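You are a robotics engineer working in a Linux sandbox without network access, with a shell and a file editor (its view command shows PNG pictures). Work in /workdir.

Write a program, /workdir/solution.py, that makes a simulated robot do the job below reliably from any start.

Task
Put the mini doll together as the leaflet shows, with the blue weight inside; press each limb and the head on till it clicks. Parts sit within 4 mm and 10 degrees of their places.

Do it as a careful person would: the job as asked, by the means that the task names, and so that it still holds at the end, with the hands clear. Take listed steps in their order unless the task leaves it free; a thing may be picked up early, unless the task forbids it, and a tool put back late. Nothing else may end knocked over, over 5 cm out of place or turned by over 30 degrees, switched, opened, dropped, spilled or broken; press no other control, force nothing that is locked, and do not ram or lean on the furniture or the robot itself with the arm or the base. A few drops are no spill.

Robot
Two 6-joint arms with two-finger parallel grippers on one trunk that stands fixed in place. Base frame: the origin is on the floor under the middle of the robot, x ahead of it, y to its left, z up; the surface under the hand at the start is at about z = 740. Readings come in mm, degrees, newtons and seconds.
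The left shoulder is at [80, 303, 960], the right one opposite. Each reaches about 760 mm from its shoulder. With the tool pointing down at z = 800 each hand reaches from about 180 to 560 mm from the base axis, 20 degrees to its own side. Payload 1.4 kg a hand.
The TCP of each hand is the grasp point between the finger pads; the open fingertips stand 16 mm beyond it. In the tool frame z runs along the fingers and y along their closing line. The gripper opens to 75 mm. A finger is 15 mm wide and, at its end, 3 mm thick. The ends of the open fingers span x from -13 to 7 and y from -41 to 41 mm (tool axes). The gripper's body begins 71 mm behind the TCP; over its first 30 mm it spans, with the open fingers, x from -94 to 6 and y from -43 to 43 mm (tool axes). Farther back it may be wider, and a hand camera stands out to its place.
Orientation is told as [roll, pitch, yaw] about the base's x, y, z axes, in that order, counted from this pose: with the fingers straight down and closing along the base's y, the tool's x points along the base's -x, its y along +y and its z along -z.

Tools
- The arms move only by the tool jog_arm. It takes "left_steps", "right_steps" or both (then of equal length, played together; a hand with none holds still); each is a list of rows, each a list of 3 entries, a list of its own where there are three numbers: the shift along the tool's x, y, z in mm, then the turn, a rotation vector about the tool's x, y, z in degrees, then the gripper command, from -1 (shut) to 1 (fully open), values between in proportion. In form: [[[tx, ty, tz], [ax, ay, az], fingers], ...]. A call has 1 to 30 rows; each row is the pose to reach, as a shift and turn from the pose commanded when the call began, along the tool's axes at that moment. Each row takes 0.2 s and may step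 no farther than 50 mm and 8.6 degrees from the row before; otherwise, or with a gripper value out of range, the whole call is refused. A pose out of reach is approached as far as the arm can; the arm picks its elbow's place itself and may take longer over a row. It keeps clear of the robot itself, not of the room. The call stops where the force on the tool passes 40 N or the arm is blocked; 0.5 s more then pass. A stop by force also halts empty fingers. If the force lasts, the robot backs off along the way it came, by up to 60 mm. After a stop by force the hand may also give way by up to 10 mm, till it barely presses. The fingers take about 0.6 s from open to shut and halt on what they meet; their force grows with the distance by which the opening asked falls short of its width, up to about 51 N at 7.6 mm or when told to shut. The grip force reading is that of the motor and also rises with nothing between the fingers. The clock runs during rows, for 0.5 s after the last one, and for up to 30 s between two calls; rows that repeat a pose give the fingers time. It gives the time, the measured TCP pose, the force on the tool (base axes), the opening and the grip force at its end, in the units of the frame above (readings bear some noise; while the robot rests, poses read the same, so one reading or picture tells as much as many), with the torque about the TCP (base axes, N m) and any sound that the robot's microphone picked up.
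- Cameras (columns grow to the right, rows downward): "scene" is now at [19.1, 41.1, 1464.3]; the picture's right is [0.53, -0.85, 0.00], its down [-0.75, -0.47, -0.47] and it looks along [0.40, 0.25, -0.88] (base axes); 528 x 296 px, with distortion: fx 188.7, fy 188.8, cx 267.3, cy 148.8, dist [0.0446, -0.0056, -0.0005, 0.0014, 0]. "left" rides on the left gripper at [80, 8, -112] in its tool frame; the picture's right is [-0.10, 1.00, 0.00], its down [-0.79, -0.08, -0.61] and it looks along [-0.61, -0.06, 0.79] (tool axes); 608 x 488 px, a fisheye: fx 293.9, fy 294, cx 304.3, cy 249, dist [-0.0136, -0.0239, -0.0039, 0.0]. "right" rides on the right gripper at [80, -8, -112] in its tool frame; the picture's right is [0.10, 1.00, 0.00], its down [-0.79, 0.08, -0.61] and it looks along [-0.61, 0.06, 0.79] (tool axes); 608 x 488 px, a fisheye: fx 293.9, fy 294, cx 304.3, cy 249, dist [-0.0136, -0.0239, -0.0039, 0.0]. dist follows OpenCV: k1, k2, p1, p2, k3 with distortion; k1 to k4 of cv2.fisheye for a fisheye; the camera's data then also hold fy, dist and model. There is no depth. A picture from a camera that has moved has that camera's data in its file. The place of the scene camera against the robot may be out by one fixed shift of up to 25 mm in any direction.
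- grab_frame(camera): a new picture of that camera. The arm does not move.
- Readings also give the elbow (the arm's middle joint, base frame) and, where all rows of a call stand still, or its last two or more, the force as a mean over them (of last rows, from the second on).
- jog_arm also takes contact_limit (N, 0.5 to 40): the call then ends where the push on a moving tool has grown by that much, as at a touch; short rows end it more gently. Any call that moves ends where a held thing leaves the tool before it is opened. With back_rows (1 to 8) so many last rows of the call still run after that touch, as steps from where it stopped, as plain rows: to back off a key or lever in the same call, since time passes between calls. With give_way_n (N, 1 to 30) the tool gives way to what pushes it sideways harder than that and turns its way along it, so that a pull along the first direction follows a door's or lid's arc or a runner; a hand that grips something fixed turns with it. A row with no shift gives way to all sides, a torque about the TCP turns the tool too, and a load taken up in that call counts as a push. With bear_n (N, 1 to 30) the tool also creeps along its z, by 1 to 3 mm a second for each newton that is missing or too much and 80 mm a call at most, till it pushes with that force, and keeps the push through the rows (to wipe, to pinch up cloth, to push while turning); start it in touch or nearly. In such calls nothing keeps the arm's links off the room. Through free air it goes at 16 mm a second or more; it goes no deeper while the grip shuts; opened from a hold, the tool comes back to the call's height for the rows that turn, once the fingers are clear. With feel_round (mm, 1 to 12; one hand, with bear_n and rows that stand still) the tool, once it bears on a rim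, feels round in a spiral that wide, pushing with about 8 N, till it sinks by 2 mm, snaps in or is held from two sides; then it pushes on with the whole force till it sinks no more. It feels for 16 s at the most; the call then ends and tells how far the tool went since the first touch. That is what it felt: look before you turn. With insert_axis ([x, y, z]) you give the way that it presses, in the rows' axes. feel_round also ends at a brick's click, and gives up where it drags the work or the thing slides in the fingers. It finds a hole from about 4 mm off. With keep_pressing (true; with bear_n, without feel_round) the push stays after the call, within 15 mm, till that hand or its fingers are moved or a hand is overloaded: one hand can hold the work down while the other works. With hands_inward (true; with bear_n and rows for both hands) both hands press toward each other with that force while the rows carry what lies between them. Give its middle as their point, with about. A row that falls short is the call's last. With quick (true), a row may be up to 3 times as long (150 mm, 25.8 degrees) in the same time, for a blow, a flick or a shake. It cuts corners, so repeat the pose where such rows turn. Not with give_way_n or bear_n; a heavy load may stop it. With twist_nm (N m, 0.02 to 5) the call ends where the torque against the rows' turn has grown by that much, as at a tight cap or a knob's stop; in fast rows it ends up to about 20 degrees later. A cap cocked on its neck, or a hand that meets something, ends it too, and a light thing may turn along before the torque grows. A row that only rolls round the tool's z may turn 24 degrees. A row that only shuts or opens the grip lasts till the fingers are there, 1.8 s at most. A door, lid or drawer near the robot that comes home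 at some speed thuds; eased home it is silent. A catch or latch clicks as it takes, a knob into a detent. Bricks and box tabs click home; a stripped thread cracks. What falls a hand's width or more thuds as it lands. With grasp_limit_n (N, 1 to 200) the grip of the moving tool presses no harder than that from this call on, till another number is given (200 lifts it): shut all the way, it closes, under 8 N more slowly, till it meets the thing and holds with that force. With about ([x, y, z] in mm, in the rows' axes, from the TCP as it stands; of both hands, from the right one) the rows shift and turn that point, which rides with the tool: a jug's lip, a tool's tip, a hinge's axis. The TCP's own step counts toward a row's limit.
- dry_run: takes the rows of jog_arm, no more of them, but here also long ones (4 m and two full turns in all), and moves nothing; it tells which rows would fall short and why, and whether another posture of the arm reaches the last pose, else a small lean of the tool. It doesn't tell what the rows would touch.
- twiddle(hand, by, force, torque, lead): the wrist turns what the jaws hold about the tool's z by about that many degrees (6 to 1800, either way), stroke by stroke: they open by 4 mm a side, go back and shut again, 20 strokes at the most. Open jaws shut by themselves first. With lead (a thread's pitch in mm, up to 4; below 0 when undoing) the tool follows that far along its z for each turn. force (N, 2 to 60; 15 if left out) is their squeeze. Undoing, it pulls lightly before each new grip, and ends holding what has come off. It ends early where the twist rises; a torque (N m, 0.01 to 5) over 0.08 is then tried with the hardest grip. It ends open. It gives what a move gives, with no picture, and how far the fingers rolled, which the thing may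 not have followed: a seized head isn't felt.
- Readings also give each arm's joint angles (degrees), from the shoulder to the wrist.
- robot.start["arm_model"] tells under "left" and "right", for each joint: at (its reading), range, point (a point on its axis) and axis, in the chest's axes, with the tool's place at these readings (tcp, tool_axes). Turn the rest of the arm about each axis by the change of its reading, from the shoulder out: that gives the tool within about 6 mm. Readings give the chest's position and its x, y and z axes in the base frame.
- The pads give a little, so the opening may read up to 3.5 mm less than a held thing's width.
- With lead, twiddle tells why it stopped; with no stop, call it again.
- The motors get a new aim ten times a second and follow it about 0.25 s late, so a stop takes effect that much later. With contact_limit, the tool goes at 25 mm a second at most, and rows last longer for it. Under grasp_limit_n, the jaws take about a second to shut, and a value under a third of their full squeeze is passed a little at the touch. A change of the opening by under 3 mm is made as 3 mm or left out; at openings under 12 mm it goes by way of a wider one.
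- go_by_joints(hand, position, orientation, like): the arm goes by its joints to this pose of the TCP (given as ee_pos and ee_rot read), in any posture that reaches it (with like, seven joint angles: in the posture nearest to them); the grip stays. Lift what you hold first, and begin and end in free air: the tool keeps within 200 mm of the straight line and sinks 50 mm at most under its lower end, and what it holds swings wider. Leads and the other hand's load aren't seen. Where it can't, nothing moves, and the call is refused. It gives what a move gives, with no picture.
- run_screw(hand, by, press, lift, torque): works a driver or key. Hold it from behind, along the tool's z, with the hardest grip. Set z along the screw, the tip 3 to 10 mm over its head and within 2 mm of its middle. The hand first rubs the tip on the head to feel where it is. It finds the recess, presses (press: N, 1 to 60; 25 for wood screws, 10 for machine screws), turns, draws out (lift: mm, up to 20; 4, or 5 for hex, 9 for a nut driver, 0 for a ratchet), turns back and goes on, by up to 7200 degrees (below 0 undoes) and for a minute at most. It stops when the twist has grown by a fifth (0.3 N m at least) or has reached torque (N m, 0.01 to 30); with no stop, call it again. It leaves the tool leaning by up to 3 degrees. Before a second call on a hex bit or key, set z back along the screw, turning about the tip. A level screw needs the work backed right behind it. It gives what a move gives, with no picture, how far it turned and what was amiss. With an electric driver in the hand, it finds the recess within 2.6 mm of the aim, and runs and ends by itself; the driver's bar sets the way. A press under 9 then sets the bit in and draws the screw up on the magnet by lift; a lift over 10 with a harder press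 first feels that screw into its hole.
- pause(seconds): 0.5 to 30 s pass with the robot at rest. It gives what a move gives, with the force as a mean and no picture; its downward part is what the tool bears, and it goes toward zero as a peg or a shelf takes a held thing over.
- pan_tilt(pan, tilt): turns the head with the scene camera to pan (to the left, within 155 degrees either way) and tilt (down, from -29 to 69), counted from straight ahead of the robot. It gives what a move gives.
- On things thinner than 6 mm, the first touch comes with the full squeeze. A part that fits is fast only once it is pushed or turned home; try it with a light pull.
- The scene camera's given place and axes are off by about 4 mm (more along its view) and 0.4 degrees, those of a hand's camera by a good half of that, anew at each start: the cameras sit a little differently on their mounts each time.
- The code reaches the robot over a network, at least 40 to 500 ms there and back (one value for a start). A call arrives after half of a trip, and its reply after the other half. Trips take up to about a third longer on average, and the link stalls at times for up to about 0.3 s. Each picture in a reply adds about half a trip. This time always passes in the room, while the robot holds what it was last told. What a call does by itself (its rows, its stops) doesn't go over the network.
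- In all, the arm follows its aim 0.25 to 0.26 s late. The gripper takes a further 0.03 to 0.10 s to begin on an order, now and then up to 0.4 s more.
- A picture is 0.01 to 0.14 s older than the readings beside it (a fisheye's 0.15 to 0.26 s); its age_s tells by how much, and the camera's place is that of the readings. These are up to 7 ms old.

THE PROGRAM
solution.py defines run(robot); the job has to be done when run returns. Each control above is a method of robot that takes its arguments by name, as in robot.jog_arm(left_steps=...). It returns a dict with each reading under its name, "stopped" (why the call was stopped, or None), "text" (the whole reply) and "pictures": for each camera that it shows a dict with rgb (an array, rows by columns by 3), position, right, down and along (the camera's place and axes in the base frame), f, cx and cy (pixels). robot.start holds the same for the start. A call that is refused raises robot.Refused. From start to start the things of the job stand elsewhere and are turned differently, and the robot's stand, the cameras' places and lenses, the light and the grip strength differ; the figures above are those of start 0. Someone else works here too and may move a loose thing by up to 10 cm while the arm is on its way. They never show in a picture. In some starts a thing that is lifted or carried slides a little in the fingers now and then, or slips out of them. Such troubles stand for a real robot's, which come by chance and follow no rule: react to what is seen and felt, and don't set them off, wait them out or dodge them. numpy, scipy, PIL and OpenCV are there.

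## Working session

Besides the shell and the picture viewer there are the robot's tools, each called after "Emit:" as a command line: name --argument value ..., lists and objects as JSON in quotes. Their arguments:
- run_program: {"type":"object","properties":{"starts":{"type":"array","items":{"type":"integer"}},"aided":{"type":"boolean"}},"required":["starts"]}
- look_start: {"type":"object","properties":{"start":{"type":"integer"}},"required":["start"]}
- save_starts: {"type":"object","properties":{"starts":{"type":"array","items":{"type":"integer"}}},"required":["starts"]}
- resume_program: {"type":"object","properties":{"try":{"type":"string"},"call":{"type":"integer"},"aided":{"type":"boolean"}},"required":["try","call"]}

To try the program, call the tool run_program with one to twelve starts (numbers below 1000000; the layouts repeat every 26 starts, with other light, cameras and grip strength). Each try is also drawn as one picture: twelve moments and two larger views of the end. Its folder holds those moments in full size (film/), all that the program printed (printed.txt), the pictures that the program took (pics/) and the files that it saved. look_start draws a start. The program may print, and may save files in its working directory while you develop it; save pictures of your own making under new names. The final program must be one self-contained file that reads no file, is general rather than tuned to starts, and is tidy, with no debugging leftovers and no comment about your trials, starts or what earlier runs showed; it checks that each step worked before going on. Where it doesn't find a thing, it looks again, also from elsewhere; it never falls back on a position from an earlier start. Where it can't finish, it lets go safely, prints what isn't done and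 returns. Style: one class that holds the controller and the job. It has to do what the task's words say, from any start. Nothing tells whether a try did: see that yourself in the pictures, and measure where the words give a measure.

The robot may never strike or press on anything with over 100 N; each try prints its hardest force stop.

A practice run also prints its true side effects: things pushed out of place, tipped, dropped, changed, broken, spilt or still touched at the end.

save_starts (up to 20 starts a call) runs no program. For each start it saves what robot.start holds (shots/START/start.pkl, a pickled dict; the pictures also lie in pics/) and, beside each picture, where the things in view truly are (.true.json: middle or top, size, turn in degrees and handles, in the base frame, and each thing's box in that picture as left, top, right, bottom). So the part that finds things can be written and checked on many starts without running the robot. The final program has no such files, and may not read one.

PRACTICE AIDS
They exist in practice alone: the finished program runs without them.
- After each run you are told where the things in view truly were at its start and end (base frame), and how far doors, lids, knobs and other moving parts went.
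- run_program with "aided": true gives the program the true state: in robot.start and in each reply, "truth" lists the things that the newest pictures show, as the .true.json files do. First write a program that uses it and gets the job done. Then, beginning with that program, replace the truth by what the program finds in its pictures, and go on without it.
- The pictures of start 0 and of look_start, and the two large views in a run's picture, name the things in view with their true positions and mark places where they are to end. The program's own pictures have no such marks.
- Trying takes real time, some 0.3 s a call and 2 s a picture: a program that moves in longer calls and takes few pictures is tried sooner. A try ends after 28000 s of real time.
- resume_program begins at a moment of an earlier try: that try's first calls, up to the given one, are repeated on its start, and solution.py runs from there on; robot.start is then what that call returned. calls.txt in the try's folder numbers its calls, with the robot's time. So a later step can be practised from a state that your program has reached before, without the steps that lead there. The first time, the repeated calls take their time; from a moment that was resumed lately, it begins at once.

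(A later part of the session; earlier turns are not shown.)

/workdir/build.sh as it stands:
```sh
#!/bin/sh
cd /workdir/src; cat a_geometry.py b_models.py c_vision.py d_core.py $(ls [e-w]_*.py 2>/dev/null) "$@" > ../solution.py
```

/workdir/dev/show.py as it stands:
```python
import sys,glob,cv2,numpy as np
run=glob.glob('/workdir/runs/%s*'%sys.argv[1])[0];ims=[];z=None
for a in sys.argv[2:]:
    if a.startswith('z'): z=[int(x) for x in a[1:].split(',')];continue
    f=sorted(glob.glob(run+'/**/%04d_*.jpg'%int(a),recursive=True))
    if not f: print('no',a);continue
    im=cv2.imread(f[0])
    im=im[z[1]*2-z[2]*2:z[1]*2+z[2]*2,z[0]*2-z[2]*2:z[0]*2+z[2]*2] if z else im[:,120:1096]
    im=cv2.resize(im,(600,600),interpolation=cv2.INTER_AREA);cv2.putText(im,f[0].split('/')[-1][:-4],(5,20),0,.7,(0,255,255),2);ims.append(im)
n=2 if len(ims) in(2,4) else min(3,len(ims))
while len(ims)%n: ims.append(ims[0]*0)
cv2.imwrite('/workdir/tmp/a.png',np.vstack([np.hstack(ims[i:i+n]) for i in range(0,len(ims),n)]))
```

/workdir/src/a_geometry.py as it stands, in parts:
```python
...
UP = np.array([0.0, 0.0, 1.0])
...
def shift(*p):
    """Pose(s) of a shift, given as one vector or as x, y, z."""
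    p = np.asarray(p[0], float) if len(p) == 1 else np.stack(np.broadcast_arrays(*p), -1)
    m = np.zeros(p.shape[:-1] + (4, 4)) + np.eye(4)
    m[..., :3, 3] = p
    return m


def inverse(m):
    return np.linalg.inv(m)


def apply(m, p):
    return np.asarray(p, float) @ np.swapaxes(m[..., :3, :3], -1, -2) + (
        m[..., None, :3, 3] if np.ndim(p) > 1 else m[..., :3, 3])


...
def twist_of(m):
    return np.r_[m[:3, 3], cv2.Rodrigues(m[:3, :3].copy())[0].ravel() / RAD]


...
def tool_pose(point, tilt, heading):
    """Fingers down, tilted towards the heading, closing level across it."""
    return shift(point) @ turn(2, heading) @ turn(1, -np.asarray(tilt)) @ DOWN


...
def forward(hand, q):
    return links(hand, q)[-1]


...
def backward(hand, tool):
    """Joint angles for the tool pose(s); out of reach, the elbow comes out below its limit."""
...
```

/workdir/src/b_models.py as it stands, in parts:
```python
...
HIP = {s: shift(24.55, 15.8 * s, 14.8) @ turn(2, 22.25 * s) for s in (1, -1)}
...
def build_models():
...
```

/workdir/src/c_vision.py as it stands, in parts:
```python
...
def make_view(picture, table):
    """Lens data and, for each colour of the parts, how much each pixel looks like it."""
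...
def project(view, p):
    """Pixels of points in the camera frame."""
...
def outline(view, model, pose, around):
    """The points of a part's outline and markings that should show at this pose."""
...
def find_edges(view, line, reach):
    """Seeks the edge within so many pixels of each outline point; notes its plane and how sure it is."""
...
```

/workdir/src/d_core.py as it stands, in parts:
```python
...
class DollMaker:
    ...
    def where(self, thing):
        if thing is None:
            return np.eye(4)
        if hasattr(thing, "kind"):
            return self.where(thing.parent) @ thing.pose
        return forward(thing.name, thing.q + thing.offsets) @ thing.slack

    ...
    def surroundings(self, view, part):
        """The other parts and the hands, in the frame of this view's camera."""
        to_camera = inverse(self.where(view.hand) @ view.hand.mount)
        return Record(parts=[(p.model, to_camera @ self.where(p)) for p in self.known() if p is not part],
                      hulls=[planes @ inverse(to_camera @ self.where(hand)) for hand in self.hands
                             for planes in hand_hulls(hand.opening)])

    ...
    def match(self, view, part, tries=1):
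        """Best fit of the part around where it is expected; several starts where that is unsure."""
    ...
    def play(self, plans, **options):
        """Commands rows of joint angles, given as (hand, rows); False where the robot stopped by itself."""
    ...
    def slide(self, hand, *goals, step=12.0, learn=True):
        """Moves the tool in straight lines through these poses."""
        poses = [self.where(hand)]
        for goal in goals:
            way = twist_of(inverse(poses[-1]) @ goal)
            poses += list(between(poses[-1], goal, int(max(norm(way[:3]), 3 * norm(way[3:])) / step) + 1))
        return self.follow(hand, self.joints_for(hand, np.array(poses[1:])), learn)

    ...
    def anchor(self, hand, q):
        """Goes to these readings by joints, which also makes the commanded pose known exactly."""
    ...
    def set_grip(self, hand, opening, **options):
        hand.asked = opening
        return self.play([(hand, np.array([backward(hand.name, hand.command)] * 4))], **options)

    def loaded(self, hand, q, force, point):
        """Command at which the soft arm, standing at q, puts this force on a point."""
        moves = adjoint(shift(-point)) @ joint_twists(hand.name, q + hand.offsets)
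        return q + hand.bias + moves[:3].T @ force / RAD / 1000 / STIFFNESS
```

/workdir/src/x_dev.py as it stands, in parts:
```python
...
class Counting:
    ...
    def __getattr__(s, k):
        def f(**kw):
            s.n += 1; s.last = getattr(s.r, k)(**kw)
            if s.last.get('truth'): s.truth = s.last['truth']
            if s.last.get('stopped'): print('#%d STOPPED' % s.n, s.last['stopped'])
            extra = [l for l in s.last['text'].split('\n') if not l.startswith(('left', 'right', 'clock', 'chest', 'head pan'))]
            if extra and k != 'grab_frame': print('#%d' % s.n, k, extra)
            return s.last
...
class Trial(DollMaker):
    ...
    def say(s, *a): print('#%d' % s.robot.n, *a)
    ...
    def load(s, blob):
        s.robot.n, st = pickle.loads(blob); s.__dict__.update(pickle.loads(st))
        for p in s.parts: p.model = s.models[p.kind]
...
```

Emit:
run_program --starts '[13]' --aided true

```text
start 13: the program ran to its end; ended at 143 s after 96 calls; force stops 0; side effects: none; picture: runs/011_start13/film.png
truly, at the start (base frame, mm): mini doll torso middle [491.0, 185.0, 788.0], turned 13.0 degrees; body weight middle [683.0, -12.0, 781.0], turned 3.0 degrees; mini doll leg middle [511.0, 100.0, 758.0], turned -18.0 degrees; mini doll leg middle [472.0, -202.0, 758.0], turned 7.0 degrees; mini doll arm middle [627.0, 139.0, 750.0], turned 150.0 degrees; mini doll arm middle [666.0, -172.0, 750.0], turned -169.0 degrees; mini doll head middle [676.0, -291.0, 774.0], turned 17.0 degrees
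truly, at the end (base frame, mm): mini doll torso middle [491.0, 185.0, 788.0], turned 13.0 degrees; body weight middle [683.0, -12.0, 781.0], turned 3.0 degrees; mini doll leg middle [511.0, 100.0, 758.0], turned -18.0 degrees; mini doll leg middle [472.0, -202.0, 758.0], turned 7.0 degrees; mini doll arm middle [627.0, 139.0, 750.0], turned 150.0 degrees; mini doll arm middle [666.0, -172.0, 750.0], turned -169.0 degrees; mini doll head middle [676.0, -291.0, 774.0], turned 17.0 degrees; leaflet middle [878.0, -186.0, 873.0], turned -92.0 degrees
.0] [-0.7, -0.2, -0.4] 80.0
#62 (0, 0, 5) {} [428.9, -230.1, 789.8] [0.1, 0.3, 1.0] 81.1
#63 (0, 0, 5) {} [432.0, -229.4, 789.0] [0.8, -0.7, 0.1] 82.2
#64 (0, 0, 5) {} [433.4, -229.4, 787.4] [-0.4, -0.6, 0.8] 83.2
#65 (0, 0, 5) {} [432.8, -229.2, 781.6] [-1.3, -0.4, 1.3] 84.3
#66 (0, 0, 5) {} [433.2, -229.1, 776.5] [-0.6, -0.3, 0.6] 85.5
#67 (0, 0, 5) {} [433.8, -229.0, 771.9] [-0.1, 0.3, 1.2] 86.5
#68 (0, 0, 5) {} [433.5, -229.3, 766.2] [0.3, 0.5, 0.9] 87.6
#69 (0, 0, 5) {} [434.2, -229.0, 762.2] [-0.3, 0.0, 1.0] 88.7
#70 (0, 0, 5) {} [434.3, -229.0, 757.5] [-0.3, 0.1, 1.8] 89.8
#71 (0, 0, 5) {} [434.3, -229.0, 754.9] [0.1, 0.1, 3.8] 91.0
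#72 (0, 0, 5) {} [434.4, -229.1, 754.5] [-0.6, -0.7, 5.7] 92.0
contact limit
#73 (0, 0, 34) {'contact_limit': 40} [434.5, -228.8, 752.2] [-5.3, -0.3, 21.1] 96.1
#74 (0, 0, -80) {} [426.3, -229.6, 778.5] [0.2, -1.3, -1.7] 97.6
#76 (0, 0, 5) {} [426.6, -230.0, 791.5] [0.6, 0.1, -0.5] 99.7
#77 (0, 0, 5) {} [429.4, -229.5, 790.9] [1.8, 0.9, 0.2] 100.8
#78 (0, 0, 5) {} [432.2, -229.9, 790.1] [3.4, 0.2, -0.1] 101.8
#79 (0, 0, 5) {} [433.9, -229.3, 787.1] [0.6, 0.5, 1.2] 102.9
#80 (0, 0, 5) {} [433.3, -229.3, 781.2] [-0.3, 0.1, 0.7] 104.0
#81 (0, 0, 5) {} [432.6, -229.4, 776.2] [0.2, -0.8, 1.2] 105.1
#82 (0, 0, 5) {} [433.3, -228.9, 771.0] [2.5, -0.1, 1.0] 106.2
#83 (0, 0, 5) {} [433.2, -229.9, 765.5] [0.8, 0.6, 1.3] 107.3
#84 (0, 0, 5) {} [432.8, -229.1, 761.1] [0.4, 0.8, 1.3] 108.4
#85 (0, 0, 5) {} [433.3, -229.7, 755.7] [0.2, 0.8, 2.4] 109.5
#86 (0, 0, 5) {} [433.6, -229.7, 754.7] [-0.5, -0.1, 5.3] 110.6
bear
#87 (0, 0, 0) {'bear_n': 20, 'keep_pressing': True} [433.7, -229.4, 752.3] [-5.3, -1.2, 20.2] 114.3
#88 (0, 0, 0) {} [433.7, -229.3, 752.4] [-4.0, -0.7, 21.1] 115.6
#89 (0, 0, 0) {'bear_n': 20, 'keep_pressing': True} [433.7, -229.3, 752.2] [-5.2, -0.4, 21.7] 119.3
#90 (15, 0, 0) {'bear_n': 20, 'keep_pressing': True} [432.8, -229.0, 752.7] [1.2, 0.5, 22.4] 123.1
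#91 (15, 0, 0) {'bear_n': 20, 'keep_pressing': True} [431.4, -229.5, 753.2] [1.6, 0.9, 22.3] 126.8
#92 (-30, 0, 0) {'bear_n': 20, 'keep_pressing': True} [433.7, -229.2, 752.5] [-3.8, -0.3, 19.6] 130.7
#93 (0, 0, 0) {'bear_n': 20, 'keep_pressing': True, 'insert_axis': [0, 0.5, 1]} [433.4, -227.7, 752.1] [-4.6, -1.7, 23.4] 134.3
#94 (0, 0, 0) {'bear_n': 10, 'keep_pressing': True} [433.8, -227.5, 753.9] [1.5, 0.3, 12.3] 138.1
#95 (0, 0, 0) {'bear_n': 10} [433.8, -227.5, 754.0] [1.8, 0.3, 11.5] 141.7
#96 (0, 0, -80) {} [425.2, -230.1, 800.1] [-0.5, -0.2, -1.2] 143.2
```

```bash
cd /workdir; grep -v "(0, 0, 5)" runs/011_start13/printed.txt; python3 - <<'E'
import pickle
L=pickle.load(open('tmp/layouts.pkl','rb'))
for k in range(26):
    v=L[k]
    print(k, ' '.join('%s(%d,%d,%d)'%(t['name'].split()[-1][:3]+('L' if t.get('tilt')==94 else ''),t['centre'][0],t['centre'][1],t.get('yaw',999)) for t in v))
E
```

```text
plain small steps
#15 (0, 0, 3) {} [433.7, -228.8, 754.7] [-0.6, 0.1, 6.1] 17.8
#16 (0, 0, 3) {} [433.7, -228.8, 754.5] [-1.3, -1.1, 8.2] 19.3
#17 (0, 0, 3) {} [433.6, -228.6, 754.3] [-2.4, 0.1, 8.3] 20.8
#18 (0, 0, 3) {} [433.9, -228.7, 753.8] [-2.5, 0.3, 10.0] 22.3
#19 (0, 0, 3) {} [433.8, -228.7, 753.6] [-2.5, -0.8, 11.3] 23.8
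#20 (0, 0, 3) {} [433.8, -228.7, 753.5] [-2.0, 0.6, 12.0] 25.3
#21 (0, 0, 3) {} [433.8, -228.5, 753.3] [-3.1, -0.4, 13.3] 26.8
#22 (0, 0, 3) {} [433.7, -228.4, 753.3] [-4.3, -0.5, 14.5] 28.3
#23 (0, 0, 3) {} [433.7, -228.4, 753.1] [-4.1, 0.3, 15.5] 29.8
#24 (0, 0, 3) {} [433.7, -228.4, 753.0] [-4.4, -0.7, 17.3] 31.3
#25 (0, 0, 3) {} [433.8, -228.5, 752.8] [-3.8, -0.3, 19.6] 32.8
#26 (0, 0, 3) {} [434.1, -228.3, 752.5] [-5.0, -1.1, 20.6] 34.3
#27 (0, 0, 3) {} [434.2, -228.4, 752.4] [-5.2, -0.9, 22.1] 35.8
#28 (0, 0, 3) {} [434.2, -228.3, 752.2] [-4.7, -2.4, 23.2] 37.2
#29 (0, 0, -80) {} [428.7, -229.5, 777.7] [2.2, 1.2, -1.3] 38.8
plain long
#43 (0, 0, 34) {} [434.1, -229.0, 752.1] [-4.6, -0.7, 21.2] 57.0
#44 (0, 0, -80) {} [427.3, -230.1, 781.3] [0.2, 0.2, -0.7] 58.4
give way
#58 (0, 0, 34) {'give_way_n': 30} [433.6, -229.4, 752.1] [-6.0, 0.1, 24.0] 76.4
#59 (0, 0, -80) {} [429.5, -229.7, 781.5] [1.4, 0.9, -0.7] 77.9
contact limit
#73 (0, 0, 34) {'contact_limit': 40} [434.5, -228.8, 752.2] [-5.3, -0.3, 21.1] 96.1
#74 (0, 0, -80) {} [426.3, -229.6, 778.5] [0.2, -1.3, -1.7] 97.6
bear
#87 (0, 0, 0) {'bear_n': 20, 'keep_pressing': True} [433.7, -229.4, 752.3] [-5.3, -1.2, 20.2] 114.3
#88 (0, 0, 0) {} [433.7, -229.3, 752.4] [-4.0, -0.7, 21.1] 115.6
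#89 (0, 0, 0) {'bear_n': 20, 'keep_pressing': True} [433.7, -229.3, 752.2] [-5.2, -0.4, 21.7] 119.3
#90 (15, 0, 0) {'bear_n': 20, 'keep_pressing': True} [432.8, -229.0, 752.7] [1.2, 0.5, 22.4] 123.1
#91 (15, 0, 0) {'bear_n': 20, 'keep_pressing': True} [431.4, -229.5, 753.2] [1.6, 0.9, 22.3] 126.8
#92 (-30, 0, 0) {'bear_n': 20, 'keep_pressing': True} [433.7, -229.2, 752.5] [-3.8, -0.3, 19.6] 130.7
#93 (0, 0, 0) {'bear_n': 20, 'keep_pressing': True, 'insert_axis': [0, 0.5, 1]} [433.4, -227.7, 752.1] [-4.6, -1.7, 23.4] 134.3
#94 (0, 0, 0) {'bear_n': 10, 'keep_pressing': True} [433.8, -227.5, 753.9] [1.5, 0.3, 12.3] 138.1
#95 (0, 0, 0) {'bear_n': 10} [433.8, -227.5, 754.0] [1.8, 0.3, 11.5] 141.7
#96 (0, 0, -80) {} [425.2, -230.1, 800.1] [-0.5, -0.2, -1.2] 143.2
0 tor(356,137,31) wei(318,423,127) leg(373,279,-21) leg(387,-19,19) arm(528,319,-172) armL(573,56,-159) hea(477,162,-143) soo(275,152,-89)
1 tor(461,117,145) wei(426,59,68) leg(330,115,80) leg(597,-57,70) arm(459,245,-102) armL(511,25,-137) hea(654,-128,-146) soo(606,50,26)
2 tor(526,49,124) wei(664,341,-163) leg(545,288,10) leg(515,-74,2) arm(631,152,-179) armL(620,-111,-172) hea(510,-201,9) soo(411,132,30) t-s(584,-550,999)
3 tor(467,197,-101) wei(239,188,-147) leg(301,143,9) leg(267,-153,36) arm(372,1,-176) armL(441,-109,179) hea(383,-374,-130) soo(274,-285,61) t-s(433,-650,999) lea(652,34,-100)
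4 tor(396,417,50) wei(649,274,123) leg(377,256,36) leg(425,-18,35) arm(516,342,-176) armL(632,107,159) hea(517,125,57) soo(583,32,74) t-s(534,-450,999)
5 tor(438,81,97) wei(536,220,90) leg(306,114,82) leg(467,-34,24) arm(360,236,-128) armL(650,68,-170) hea(705,-42,91) soo(655,-134,-170)
6 tor(329,128,-139) wei(442,182,114) leg(433,126,-11) leg(321,38,-23) arm(577,182,-153) armL(562,-45,148) hea(493,-136,-100) soo(499,34,77)
7 tor(534,263,5) wei(709,36,-56) leg(474,166,-1) leg(496,-18,-1) arm(630,239,154) armL(700,-58,-148) hea(681,-245,-63) t-s(633,-550,999)
8 tor(381,165,102) wei(510,328,147) leg(485,267,17) leg(504,48,-4) arm(603,143,-167) armL(632,32,161) hea(645,-178,-25) soo(421,62,-82)
9 tor(519,-178,-174) wei(483,-23,114) leg(531,257,31) leg(616,-183,41) arm(539,170,-145) armL(626,-83,-168) hea(600,-282,-57)
10 tor(464,153,-141) wei(543,154,-44) leg(435,289,23) leg(455,-4,14) arm(668,327,-144) armL(552,3,165) hea(646,204,57) soo(607,-91,166) t-s(583,-450,999)
11 tor(414,358,106) wei(448,94,-175) leg(540,321,-21) leg(381,-40,43) arm(476,163,-156) armL(615,56,-167) hea(553,-160,-105) soo(350,114,76)
12 tor(450,279,-101) wei(478,-22,-18) leg(348,205,23) leg(364,-175,20) arm(557,176,-168) armL(516,-90,-155) hea(534,52,-144) soo(336,82,-171) t-s(433,-550,999)
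13 tor(491,185,13) wei(683,-12,3) leg(511,100,-18) leg(472,-202,7) arm(627,139,150) armL(666,-172,-169) hea(676,-291,17)
14 tor(545,-193,166) wei(744,110,-93) leg(498,246,13) leg(524,6,-5) arm(625,155,153) armL(703,-38,174) hea(503,100,76) soo(672,-137,-150)
15 tor(479,90,88) wei(725,358,135) leg(587,177,10) leg(613,105,3) arm(529,269,155) armL(654,10,163) hea(594,-159,-26) soo(665,-93,-94)
16 tor(431,127,46) wei(495,359,-167) leg(435,286,0) leg(457,-35,2) arm(601,157,-161) armL(581,-22,-166) hea(480,-130,32) soo(539,-234,139) t-s(533,-500,999)
17 tor(558,302,166) wei(714,120,-61) leg(459,165,11) leg(548,-65,6) arm(536,87,-175) armL(682,-130,170) hea(563,-190,-154) soo(698,48,-76) t-s(633,-550,999)
18 tor(493,92,-149) wei(583,181,20) leg(450,218,-5) leg(441,-7,-18) arm(565,271,-180) armL(608,60,-164) hea(542,-188,99) soo(526,16,19) t-s(583,-500,999)
19 tor(532,62,12) wei(469,186,-81) leg(511,240,17) leg(458,-52,-16) arm(542,175,173) armL(611,-53,175) hea(533,-199,-136) soo(446,35,-116) t-s(583,-500,999)
20 tor(395,266,44) wei(527,280,125) leg(557,83,1) leg(450,-42,27) arm(566,161,-169) armL(527,-122,-173) hea(557,9,97) soo(340,-84,-150)
21 tor(506,93,-83) wei(469,-15,50) leg(543,250,23) leg(621,-152,6) arm(697,153,170) armL(666,-6,172) hea(548,-301,-120) soo(590,63,-84) t-s(633,-550,999)
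22 tor(519,-201,-172) wei(686,264,-9) leg(464,210,37) leg(586,-11,12) arm(562,234,-149) armL(626,-76,-172) hea(564,76,115) soo(633,66,-174)
23 tor(470,26,-37) wei(120,460,69) leg(277,365,66) leg(314,286,75) arm(262,483,-159) armL(412,332,-126) hea(551,206,68) soo(341,157,-150) lea(461,559,-55) t-s(731,-117,999)
24 tor(467,152,142) wei(395,305,37) leg(470,241,7) leg(507,-59,11) arm(583,308,-146) armL(487,19,169) hea(594,211,-48) soo(621,91,-9) t-s(583,-450,999)
25 tor(462,-209,71) wei(406,365,61) leg(591,328,10) leg(420,-18,-28) arm(622,200,-144) armL(562,-33,147) hea(527,106,-84) soo(416,268,-78)
```

```bash
cd /workdir; cat > src/e8.py <<'E'


def run(robot):
    s = Trial(robot); L, R = s.hands
    h = R; h.asked = 0
    s.anchor(h, backward('right', tool_pose((450, -330, 900), 10, 0)))
    s.set_grip(h, 0)
    def touch(t):
        s.anchor(h, backward('right', tool_pose((470, -330, 790), t, 0)))
        for k in range(30):
            s.play([(h, np.array([backward('right', shift(0, 0, -4) @ h.command)] * 2))])
            if h.force[2] > 2.5 and s.where(h)[2, 3] < 765: break
        s.say('touch', twist_of(s.where(h)), h.force)
    for kw in ({}, dict(give_way_n=30), dict(contact_limit=40)):
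        touch(45); q = h.q.copy(); pt = apply(s.where(h), (0, 0, 16)); f0 = 2; print(kw)
        for f in range(4, 30, 2):
            ok = s.play([(h, np.array([s.loaded(h, q, -UP * x, pt) for x in np.r_[np.linspace(f0, f, 4)[1:], f, f]]))], **kw); f0 = f
            s.say(f, h.force, 'err', twist_of(inverse(forward('right', h.q)) @ h.command), 'dq', h.q - q, 'qerr', backward('right', h.command) - h.q)
            if not ok: break
        s.play([(h, np.linspace(backward('right', h.command), q, 8))])
        s.slide(h, shift(0, 0, 60) @ s.where(h))
E
./build.sh x_dev.py e8.py
```

```text
(no output)
```

Emit:
run_program --starts '[13]' --aided true

```text
start 13: the program ran to its end; ended at 94 s after 64 calls; force stops 0; side effects: none; picture: runs/012_start13/film.png
truly, at the start (base frame, mm): mini doll torso middle [491.0, 185.0, 788.0], turned 13.0 degrees; body weight middle [683.0, -12.0, 781.0], turned 3.0 degrees; mini doll leg middle [511.0, 100.0, 758.0], turned -18.0 degrees; mini doll leg middle [472.0, -202.0, 758.0], turned 7.0 degrees; mini doll arm middle [627.0, 139.0, 750.0], turned 150.0 degrees; mini doll arm middle [666.0, -172.0, 750.0], turned -169.0 degrees; mini doll head middle [676.0, -291.0, 774.0], turned 17.0 degrees
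truly, at the end (base frame, mm): mini doll torso middle [491.0, 185.0, 788.0], turned 13.0 degrees; body weight middle [683.0, -12.0, 781.0], turned 3.0 degrees; mini doll leg middle [511.0, 100.0, 758.0], turned -18.0 degrees; mini doll leg middle [472.0, -202.0, 758.0], turned 7.0 degrees; mini doll arm middle [627.0, 139.0, 750.0], turned 150.0 degrees; mini doll arm middle [666.0, -172.0, 750.0], turned -169.0 degrees; mini doll head middle [676.0, -291.0, 774.0], turned 17.0 degrees; magnetic soother middle [686.0, -74.0, 748.0], turned -96.0 degrees; pink baby t-shirt middle [634.0, -650.0, 742.0], its own corners (two of the hem, then the upper outer ends) [[467.0, -803.0, 742.0], [438.0, -535.0, 745.0], [699.0, -432.0, 743.0], [743.0, -848.0, 743.0]], the middle of its top edge [793.0, -633.0, 742.0], 100% lying open; leaflet middle [878.0, -186.0, 873.0], turned -92.0 degrees
stops so far: 2', 'stopped in row 5 (right hand): the arm was blocked (hand on something outside); the commanded pose is now the measured one']
#42 18 [ 0.3 -0.1  0.9] err [-0.  0.  0.  0.  0.  0.] dq [-0.07 -0.04 -0.1  -1.46 -0.01 -0.07] qerr [0. 0. 0. 0. 0. 0.]
#43 jog_arm ['stops so far: 2']
#44 jog_arm ['stops so far: 2']
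#45 go_by_joints ['stops so far: 2']
#46 jog_arm ['stops so far: 2']
#47 jog_arm ['stops so far: 2']
#48 jog_arm ['stops so far: 2']
#49 jog_arm ['stops so far: 2']
#50 jog_arm ['stops so far: 2']
#51 jog_arm ['stops so far: 2']
#52 jog_arm ['stops so far: 2']
#53 jog_arm ['stops so far: 2']
#54 jog_arm ['stops so far: 2']
#54 touch [ 472.3  -330.4   758.5    -0.18  134.6    -0.51] [-1.2 -0.2  2.6]
{'contact_limit': 40}
#55 jog_arm ['stops so far: 2']
#55 4 [1.1 0.3 2.2] err [28.07  2.39 -2.66 -0.34  5.27  0.31] dq [-0.06  0.06  0.11 -0.07  0.06 -0.05] qerr [0.06 1.1  0.65 3.53 0.06 0.06]
#56 jog_arm ['stops so far: 2']
#56 6 [ 1.3 -0.3  5. ] err [41.95  2.57 -4.88 -0.4   7.86  0.54] dq [ 0.05  0.09  0.11 -0.01  0.08 -0.05] qerr [-0.05  1.65  1.03  5.2   0.11  0.06]
#57 jog_arm ['stops so far: 2']
#57 8 [ 0.7 -0.1  6.9] err [55.53  3.98 -7.54 -0.49 10.34  0.62] dq [-0.06  0.13  0.02  0.25 -0.01 -0.07] qerr [0.06 2.19 1.5  6.68 0.26 0.08]
#58 jog_arm ['stops so far: 2']
#58 10 [ 0.5 -0.2  8.5] err [ 68.12   4.53 -10.41  -0.71  12.73   0.76] dq [ 0.06  0.19  0.05  0.46  0.19 -0.01] qerr [-0.06  2.71  1.85  8.21  0.12  0.02]
#59 jog_arm ['stops so far: 2']
#59 12 [1.3 0.2 9.7] err [ 80.93   5.63 -13.7   -0.79  15.22   0.84] dq [-0.01  0.19  0.09  0.62  0.13  0.01] qerr [0.01 3.28 2.19 9.78 0.24 0.02]
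#60 jog_arm ['stops so far: 2']
#60 14 [ 1.9  0.9 12.5] err [ 94.     6.62 -17.96  -0.92  17.8    0.98] dq [-0.01  0.26  0.07  0.66  0.13 -0.  ] qerr [ 0.01  3.8   2.58 11.47  0.3   0.03]
#61 jog_arm ['stops so far: 2']
#61 16 [ 1.8 -0.3 14.1] err [105.57   7.24 -22.26  -1.08  20.29   1.18] dq [ 0.09  0.34  0.26  0.59  0.25 -0.01] qerr [-0.09  4.3   2.77 13.28  0.25  0.04]
#62 STOPPED stopped in row 5 (right hand): the arm was blocked (hand on something outside); the commanded pose is now the measured one
#62 jog_arm ['stops so far: 3', 'stopped in row 5 (right hand): the arm was blocked (hand on something outside); the commanded pose is now the measured one']
#62 18 [-0.4 -0.4  0.5] err [0. 0. 0. 0. 0. 0.] dq [-0.06  0.01  0.05 -1.16  0.01 -0.03] qerr [ 0.  0. -0.  0.  0.  0.]
#63 jog_arm ['stops so far: 3']
#64 jog_arm ['stops so far: 3']
```

```bash
cd /workdir; cat runs/012*/printed.txt
```

```text
#13 touch [ 472.8  -330.5   758.3    -0.29  134.5    -0.46] [-3.3  1.   6.5]
{}
#14 4 [0.2 1.  4.2] err [28.48  1.94 -2.61 -0.25  5.28  0.33] dq [-0.02  0.01  0.06  0.03 -0.01 -0.02] qerr [0.02 1.15 0.7  3.44 0.14 0.03]
#15 6 [-1.1  0.9  6.2] err [42.32  2.68 -4.85 -0.47  7.77  0.48] dq [ 0.07  0.05 -0.03  0.26  0.17  0.03] qerr [-0.07  1.69  1.16  4.95  0.02 -0.02]
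#16 8 [0.6 0.3 7.5] err [55.64  4.07 -7.31 -0.5  10.36  0.64] dq [-0.06  0.07  0.07  0.27 -0.02 -0.07] qerr [0.06 2.26 1.45 6.68 0.27 0.09]
#17 10 [0.6 0.4 9.9] err [ 68.91   3.97 -10.56  -0.62  12.65   0.8 ] dq [ 0.14  0.17 -0.19  0.81  0.16  0.05] qerr [-0.14  2.74  2.08  7.87  0.16 -0.03]
#18 12 [ 2.1  0.8 10.1] err [ 81.05   5.97 -13.93  -0.81  15.34   0.87] dq [-0.05  0.21  0.17  0.42  0.09 -0.02] qerr [ 0.05  3.27  2.11 10.    0.29  0.04]
#19 14 [ 0.   0.5 11.4] err [ 94.16   6.98 -18.07  -0.94  17.83   1.01] dq [-0.04  0.26  0.07  0.67  0.11 -0.03] qerr [ 0.04  3.8   2.59 11.49  0.34  0.05]
#20 16 [ 1.9  0.5 14.1] err [105.17   7.01 -21.85  -1.06  20.22   1.15] dq [0.11 0.29 0.35 0.65 0.24 0.06] qerr [-0.11  4.35  2.68 13.25  0.27 -0.03]
#21 STOPPED stopped in row 5 (right hand): the arm was blocked (hand on something outside); the commanded pose is now the measured one
#21 jog_arm ['stops so far: 1', 'stopped in row 5 (right hand): the arm was blocked (hand on something outside); the commanded pose is now the measured one']
#21 18 [-0.6 -0.5 -0.1] err [-0. -0.  0.  0.  0.  0.] dq [ 0.07  0.03  0.11 -1.66  0.1   0.02] qerr [ 0. -0.  0.  0.  0.  0.]
#22 jog_arm ['stops so far: 1']
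#23 jog_arm ['stops so far: 1']
#24 go_by_joints ['stops so far: 1']
#25 jog_arm ['stops so far: 1']
#26 jog_arm ['stops so far: 1']
#27 jog_arm ['stops so far: 1']
#28 jog_arm ['stops so far: 1']
#29 jog_arm ['stops so far: 1']
#30 jog_arm ['stops so far: 1']
#31 jog_arm ['stops so far: 1']
#32 jog_arm ['stops so far: 1']
#33 jog_arm ['stops so far: 1']
#34 jog_arm ['stops so far: 1']
#34 touch [ 472.4  -329.9   758.2    -0.29  134.6    -0.46] [-3.9 -0.3  6.3]
{'give_way_n': 30}
#35 jog_arm ['stops so far: 1']
#35 4 [0.8 0.9 4.9] err [28.28  1.64 -2.44 -0.18  5.27  0.39] dq [ 0.   -0.02  0.11  0.01 -0.06 -0.08] qerr [-0.    1.18  0.64  3.46  0.19  0.08]
#36 jog_arm ['stops so far: 1']
#36 6 [ 0.5 -0.6  6.2] err [42.02  2.15 -4.67 -0.33  7.86  0.62] dq [ 0.11  0.03  0.14  0.02  0.05 -0.08] qerr [-0.11  1.71  0.99  5.18  0.14  0.09]
#37 jog_arm ['stops so far: 1']
#37 8 [1.7 0.  6.2] err [55.73  3.4  -7.29 -0.49 10.44  0.63] dq [0.04 0.04 0.15 0.11 0.05 0.01] qerr [-0.04  2.28  1.37  6.82  0.2   0.01]
#38 jog_arm ['stops so far: 1']
#38 10 [0.3 0.1 8.4] err [ 68.24   4.28 -10.25  -0.61  12.83   0.78] dq [ 0.05  0.12  0.16  0.32  0.08 -0.  ] qerr [-0.05  2.78  1.74  8.35  0.23  0.02]
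#39 jog_arm ['stops so far: 1']
#39 12 [-0.3  0.3 11. ] err [ 81.21   6.06 -13.71  -0.8   15.21   0.84] dq [-0.07  0.18  0.03  0.7   0.08 -0.04] qerr [0.07 3.3  2.25 9.7  0.29 0.06]
#40 jog_arm ['stops so far: 1']
#40 14 [ 0.2 -0.2 11.5] err [ 94.06   6.19 -18.03  -0.86  17.8    1.07] dq [ 0.07  0.27  0.06  0.67  0.12 -0.02] qerr [-0.07  3.79  2.6  11.46  0.31  0.04]
#41 jog_arm ['stops so far: 1']
#41 16 [ 0.6 -0.4 13.3] err [106.7    7.12 -22.38  -0.99  20.28   1.21] dq [ 0.09  0.28  0.03  0.88  0.15 -0.02] qerr [-0.09  4.36  3.   12.98  0.35  0.05]
#42 STOPPED stopped in row 5 (right hand): the arm was blocked (hand on something outside); the commanded pose is now the measured one
#42 jog_arm ['stops so far: 2', 'stopped in row 5 (right hand): the arm was blocked (hand on something outside); the commanded pose is now the measured one']
#42 18 [ 0.3 -0.1  0.9] err [-0.  0.  0.  0.  0.  0.] dq [-0.07 -0.04 -0.1  -1.46 -0.01 -0.07] qerr [0. 0. 0. 0. 0. 0.]
#43 jog_arm ['stops so far: 2']
#44 jog_arm ['stops so far: 2']
#45 go_by_joints ['stops so far: 2']
#46 jog_arm ['stops so far: 2']
#47 jog_arm ['stops so far: 2']
#48 jog_arm ['stops so far: 2']
#49 jog_arm ['stops so far: 2']
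#50 jog_arm ['stops so far: 2']
#51 jog_arm ['stops so far: 2']
#52 jog_arm ['stops so far: 2']
#53 jog_arm ['stops so far: 2']
#54 jog_arm ['stops so far: 2']
#54 touch [ 472.3  -330.4   758.5    -0.18  134.6    -0.51] [-1.2 -0.2  2.6]
{'contact_limit': 40}
#55 jog_arm ['stops so far: 2']
#55 4 [1.1 0.3 2.2] err [28.07  2.39 -2.66 -0.34  5.27  0.31] dq [-0.06  0.06  0.11 -0.07  0.06 -0.05] qerr [0.06 1.1  0.65 3.53 0.06 0.06]
#56 jog_arm ['stops so far: 2']
#56 6 [ 1.3 -0.3  5. ] err [41.95  2.57 -4.88 -0.4   7.86  0.54] dq [ 0.05  0.09  0.11 -0.01  0.08 -0.05] qerr [-0.05  1.65  1.03  5.2   0.11  0.06]
#57 jog_arm ['stops so far: 2']
#57 8 [ 0.7 -0.1  6.9] err [55.53  3.98 -7.54 -0.49 10.34  0.62] dq [-0.06  0.13  0.02  0.25 -0.01 -0.07] qerr [0.06 2.19 1.5  6.68 0.26 0.08]
#58 jog_arm ['stops so far: 2']
#58 10 [ 0.5 -0.2  8.5] err [ 68.12   4.53 -10.41  -0.71  12.73   0.76] dq [ 0.06  0.19  0.05  0.46  0.19 -0.01] qerr [-0.06  2.71  1.85  8.21  0.12  0.02]
#59 jog_arm ['stops so far: 2']
#59 12 [1.3 0.2 9.7] err [ 80.93   5.63 -13.7   -0.79  15.22   0.84] dq [-0.01  0.19  0.09  0.62  0.13  0.01] qerr [0.01 3.28 2.19 9.78 0.24 0.02]
#60 jog_arm ['stops so far: 2']
#60 14 [ 1.9  0.9 12.5] err [ 94.     6.62 -17.96  -0.92  17.8    0.98] dq [-0.01  0.26  0.07  0.66  0.13 -0.  ] qerr [ 0.01  3.8   2.58 11.47  0.3   0.03]
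#61 jog_arm ['stops so far: 2']
#61 16 [ 1.8 -0.3 14.1] err [105.57   7.24 -22.26  -1.08  20.29   1.18] dq [ 0.09  0.34  0.26  0.59  0.25 -0.01] qerr [-0.09  4.3   2.77 13.28  0.25  0.04]
#62 STOPPED stopped in row 5 (right hand): the arm was blocked (hand on something outside); the commanded pose is now the measured one
#62 jog_arm ['stops so far: 3', 'stopped in row 5 (right hand): the arm was blocked (hand on something outside); the commanded pose is now the measured one']
#62 18 [-0.4 -0.4  0.5] err [0. 0. 0. 0. 0. 0.] dq [-0.06  0.01  0.05 -1.16  0.01 -0.03] qerr [ 0.  0. -0.  0.  0.  0.]
#63 jog_arm ['stops so far: 3']
#64 jog_arm ['stops so far: 3']
```

```bash
cd /workdir; python3 dev/show.py 010 58 66 71 77 87 99; cat > dev/off.py <<'E'
"""offline access to logged states and pictures"""
import sys,glob,pickle,cv2,numpy as np,os
src=''.join(open(f).read() for f in sorted(glob.glob('/workdir/src/[a-w]_*.py')))+open('/workdir/src/x_dev.py').read()
exec(compile(src,'all','exec'),globals())
_M=None
def blank():
    global _M
    s=Trial.__new__(Trial); s.robot=Record(n=0)
    if _M is None: _M=build_models()
    s.models=_M; return s
def rundir(run): return glob.glob('/workdir/runs/%s*'%run)[0]
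def state(run,name):
    s=blank(); f=glob.glob(rundir(run)+'/**/%s.pkl'%(name if isinstance(name,str) else '%04d'%name),recursive=True)[0]
    s.load(open(f,'rb').read()); return s
def pic(run,n):
    p=pickle.load(open(glob.glob(rundir(run)+'/**/%04d.pic'%n,recursive=True)[0],'rb')); p['rgb']=cv2.imdecode(p['rgb'],1); return p
def both(run,n):
    s=state(run,n); p=pic(run,n); h=s.hands[p['hand']=='right']; v=make_view(p,h.table); v.hand=h; return s,v
E
python3 - <<'E'
import sys; sys.path.insert(0,'/workdir/dev')
from off import *
s=state('010','ready'); L,R=s.hands; torso=s.torso
seat = s.where(torso) @ HIP[1]; ax = -seat[:3, 0]; pt = seat[:3, 3]; base = s.where(torso)[:3, 3]; qL=L.q
for x in (8,10):
    c=s.loaded(L, qL, -ax * x * .8, pt) + s.loaded(L, qL, -UP * min(10, 2 * x), base) - qL - L.bias
    print(qL,c-qL, twist_of(inverse(forward('left',qL))@forward('left',c)))
    c=s.loaded(R,R.q,ax*x,pt); print(R.q,c-R.q, twist_of(inverse(forward('right',R.q))@forward('right',c)))
E
```

```text
[ 27.05  49.68  91.55   5.13  41.79 -48.86] [ 2.23  4.58  3.39 10.96 -1.79  2.11] [ 57.85 -85.18  17.91  12.14   7.38 -15.07]
[ 38.56  31.33 135.32 -32.37 100.22  10.39] [-0.49 -1.09 -2.51 -9.47  1.53  0.08] [-69.12   4.87   3.94  -0.44 -12.9    2.86]
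[ 27.05  49.68  91.55   5.13  41.79 -48.86] [ 2.76  4.74  3.67 12.28 -3.28  2.64] [ 56.19 -96.91  19.48  14.22   7.12 -16.79]
[ 38.56  31.33 135.32 -32.37 100.22  10.39] [ -0.62  -1.37  -3.1  -11.71   1.87   0.09] [-85.7    5.47   2.85  -0.54 -15.97   3.58]
```

View /workdir/tmp/a.png

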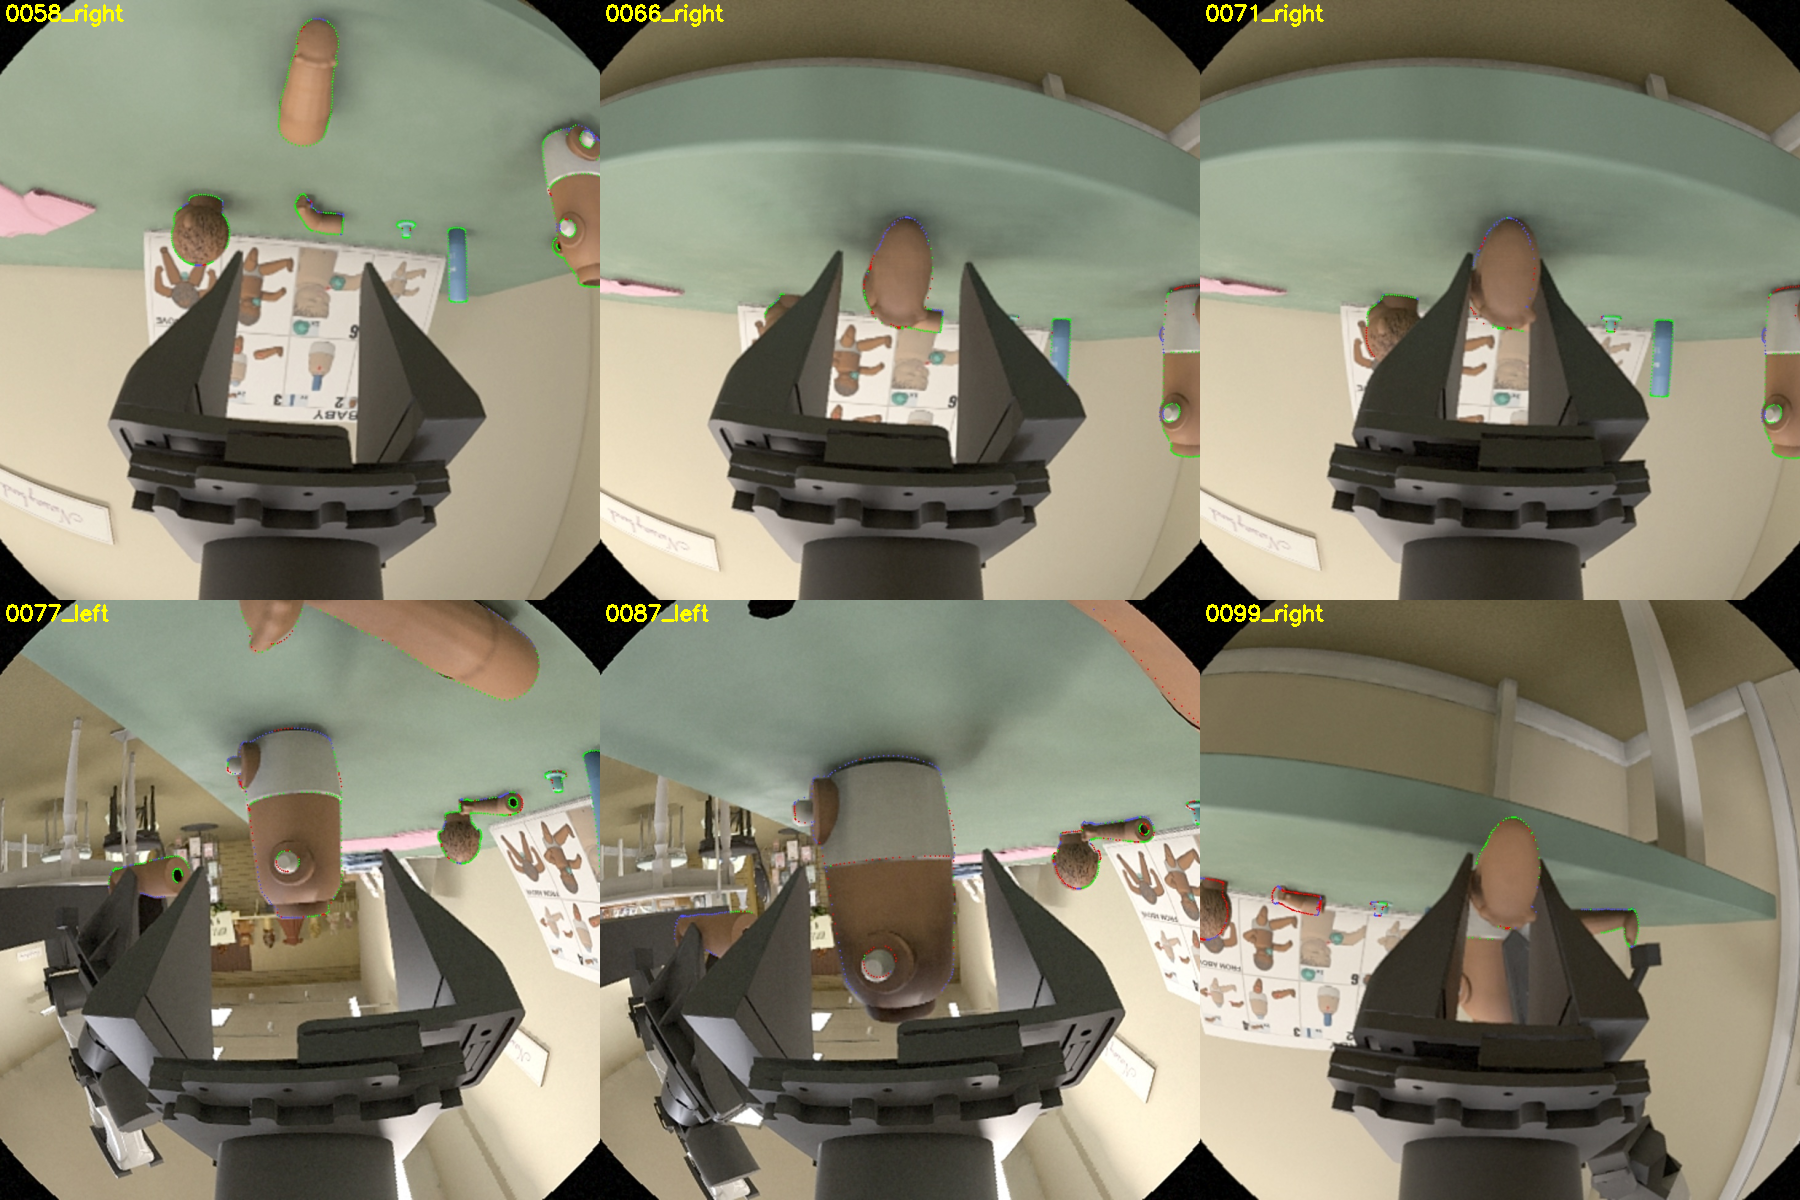

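```bash
cd /workdir; sed -i "s/'chest', 'head pan'))\]/'chest', 'head pan', 'stops so far', 'stopped in'))]/" src/x_dev.py; cat > src/e8.py <<'E'


def run(robot):
    s = Trial(robot); L, R = s.hands
    h = R; h.asked = 0
    s.anchor(h, backward('right', tool_pose((450, -330, 900), 10, 0)))
    s.set_grip(h, 0)
    def touch(t):
        s.anchor(h, backward('right', tool_pose((470, -330, 780), t, 0)))
        for k in range(30):
            s.play([(h, np.array([backward('right', shift(0, 0, -4) @ h.command)] * 2))])
            if h.force[2] > 2.5 and s.where(h)[2, 3] < 765: break
        s.say('touch', twist_of(s.where(h)), h.force)
        return h.q.copy(), apply(s.where(h), (0, 0, 16))
    def go(fs, **kw):
        t = s.robot.last['clock']
        ok = s.play([(h, np.array([s.loaded(h, q, -UP * x, pt) for x in fs]))], **kw)
        s.say(max(fs), kw, ok, h.force, 'err', twist_of(inverse(forward('right', h.q)) @ h.command), 'dq', h.q - q, 'time', s.robot.last['clock'] - t)
    def off():
        s.play([(h, np.linspace(backward('right', h.command), q, 8))]); s.slide(h, shift(0, 0, 60) @ s.where(h))
    q, pt = touch(45); go(np.r_[np.linspace(0, 28, 15)[1:], 28, np.linspace(28, 4, 12)]); off()
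    q, pt = touch(45); go(np.r_[np.linspace(0, 28, 29)[1:]]); off()
    q, pt = touch(45); go(np.r_[np.linspace(0, 28, 8)[1:]]); off()
    q, pt = touch(45); ax = (s.where(h)[:3, :3].T @ -UP).tolist()
    for f in (8, 14, 18, 22, 26):
        go(np.r_[np.linspace(f - 4, f, 4), f, f], bear_n=f, insert_axis=ax, keep_pressing=True)
    off()
E
./build.sh x_dev.py e8.py
```

```text
(no output)
```

Emit:
run_program --starts '[13]' --aided true

```text
start 13: the program ran to its end; ended at 80 s after 49 calls; force stops 0; side effects: none; picture: runs/013_start13/film.png
truly, at the start (base frame, mm): mini doll torso middle [491.0, 185.0, 788.0], turned 13.0 degrees; body weight middle [683.0, -12.0, 781.0], turned 3.0 degrees; mini doll leg middle [511.0, 100.0, 758.0], turned -18.0 degrees; mini doll leg middle [472.0, -202.0, 758.0], turned 7.0 degrees; mini doll arm middle [627.0, 139.0, 750.0], turned 150.0 degrees; mini doll arm middle [666.0, -172.0, 750.0], turned -169.0 degrees; mini doll head middle [676.0, -291.0, 774.0], turned 17.0 degrees
truly, at the end (base frame, mm): mini doll torso middle [491.0, 185.0, 788.0], turned 13.0 degrees; body weight middle [683.0, -12.0, 781.0], turned 3.0 degrees; mini doll leg middle [511.0, 100.0, 758.0], turned -18.0 degrees; mini doll leg middle [472.0, -202.0, 758.0], turned 7.0 degrees; mini doll arm middle [627.0, 139.0, 750.0], turned 150.0 degrees; mini doll arm middle [666.0, -172.0, 750.0], turned -169.0 degrees; mini doll head middle [676.0, -291.0, 774.0], turned 17.0 degrees; magnetic soother middle [686.0, -74.0, 748.0], turned -96.0 degrees; pink baby t-shirt middle [634.0, -650.0, 742.0], its own corners (two of the hem, then the upper outer ends) [[467.0, -803.0, 742.0], [438.0, -535.0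, 745.0], [699.0, -432.0, 743.0], [743.0, -848.0, 743.0]], the middle of its top edge [793.0, -633.0, 742.0], 100% lying open; leaflet middle [878.0, -186.0, 873.0], turned -92.0 degrees
#10 touch [ 472.2  -330.2   758.1    -0.48  134.7    -0.48] [-2.7 -0.2  5.5]
#11 28.0 {} True [-2.5  0.3  6.3] err [28.38  1.69 -2.17 -0.26  5.06  0.33] dq [ 0.04 -0.09 -0.06  0.45  0.05  0.  ] time 6.100000000000001
#21 touch [ 472.6  -330.4   758.2    -0.46  134.3    -0.29] [-2.2  0.3  5.7]
#22 STOPPED stopped in row 28 (right hand): the arm was blocked (hand on something outside); the commanded pose is now the measured one
#22 28.0 {} False [-2.6  0.3  6.9] err [ 0.  0. -0.  0.  0.  0.] dq [ 0.04  0.57  0.47 -2.25  0.1  -0.02] time 6.800000000000001
#32 touch [ 471.8  -330.9   758.5    -0.17  134.5    -0.51] [-2.3  0.   4.5]
#33 STOPPED stopped in row 7 (right hand): the arm was blocked (hand on something outside); the commanded pose is now the measured one
#33 28.0 {} False [-3.5  0.   8.3] err [0. 0. 0. 0. 0. 0.] dq [ 0.07  0.57  0.53 -2.11  0.21  0.05] time 2.5999999999999943
#42 touch [ 472.5  -330.7   761.5    -0.16  134.6    -0.32] [-1.2  0.   2.8]
#43 8.0 {'bear_n': 8, 'insert_axis': [0.7120260459909965, 0.004901913231967596, 0.7021359420205561], 'keep_pressing': True} True [-3.1  1.  12.5] err [51.44  3.67 -7.52 -0.54  9.86  0.58] dq [-0.02  0.53  0.24  0.13  0.12 -0.  ] time 1.9000000000000057
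#44 14.0 {'bear_n': 14, 'insert_axis': [0.7120260459909965, 0.004901913231967596, 0.7021359420205561], 'keep_pressing': True} True [-3.9  0.2 18.4] err [ 89.98   6.76 -18.31  -0.99  17.52   1.02] dq [-0.02  0.79  0.39  0.1   0.25 -0.03] time 1.8999999999999915
#45 18.0 {'bear_n': 18, 'insert_axis': [0.7120260459909965, 0.004901913231967596, 0.7021359420205561], 'keep_pressing': True} True [-3.2  2.1 21.7] err [113.49   8.64 -26.7   -1.19  22.5    1.23] dq [-0.07  0.82  0.73  0.15  0.21 -0.02] time 1.7999999999999972
#46 22.0 {'bear_n': 22, 'insert_axis': [0.7120260459909965, 0.004901913231967596, 0.7021359420205561], 'keep_pressing': True} True [-3.7  0.3 26.4] err [132.95  10.64 -38.04  -1.48  26.99   1.4 ] dq [-0.1   1.61  0.8   0.17  0.32 -0.03] time 1.9000000000000057
#47 26.0 {'bear_n': 26, 'insert_axis': [0.7120260459909965, 0.004901913231967596, 0.7021359420205561], 'keep_pressing': True} True [-5.  -0.2 33.7] err [155.76  11.7  -51.57  -1.77  32.37   1.71] dq [ 0.11  1.76  1.06 -0.24  0.49  0.05] time 1.9000000000000057
```

```bash
cd /workdir; cat >> dev/off.py <<'E'
def overlay(s,v,fits,k=3,reach=3):
    im=cv2.resize((255*(v.rgb/255.)**.7).astype(np.uint8),None,fx=k,fy=k,interpolation=cv2.INTER_CUBIC); pts=[]
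    for p,pose in fits:
        l=outline(v,p.model,pose,s.surroundings(v,p))
        if len(l.point)<3: continue
        find_edges(v,l,reach); uvs=project(v,l.point); pts.append(uvs)
        for uv,q,o in zip(uvs,l.sure,l.offset):
            cv2.circle(im,tuple(np.round(uv*k+(k-1)/2).astype(int).tolist()),1,(80,80,255) if q<.3 else (0,255,0) if abs(o)<1 else (255,0,0),-1)
    if not pts: return cv2.resize(im,(600,600))[...,::-1].copy()
    pts=np.vstack(pts); c=(pts.min(0)+pts.max(0))/2; r=max((pts.max(0)-pts.min(0)).max()/2+12,30)
    return cv2.resize(cv2.getRectSubPix(im,(int(2*r*k),)*2,tuple((c*k).tolist())),(600,600),interpolation=cv2.INTER_AREA)[...,::-1].copy()
def sheet(ims,names=None,n=3,f='/workdir/tmp/a.png'):
    for im,t in zip(ims,names or []): cv2.putText(im,t,(5,20),0,.6,(0,255,255),2)
    while len(ims)%n: ims.append(ims[0]*0)
    cv2.imwrite(f,np.vstack([np.hstack(ims[i:i+n]) for i in range(0,len(ims),n)]))
E
cat > dev/t1.py <<'E'
import sys; sys.path.insert(0,'/workdir/dev')
from off import *
ims=[];names=[]
for run,n,i in (('010',66,4),('010',77,0),('010',87,0),('010',97,0),('010',43,0),('010',60,0)):
    s,v=both(run,n); p=s.parts[i]; t=time.time(); f=s.match(v,p,3)
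    ims.append(overlay(s,v,[(p,f.pose)])); names.append('%d %.2f %d odd %d %.2fs'%(n,f.match,f.shown,f.oddness,time.time()-t))
sheet(ims,names)
E
python3 dev/t1.py
```

```text
(no output)
```

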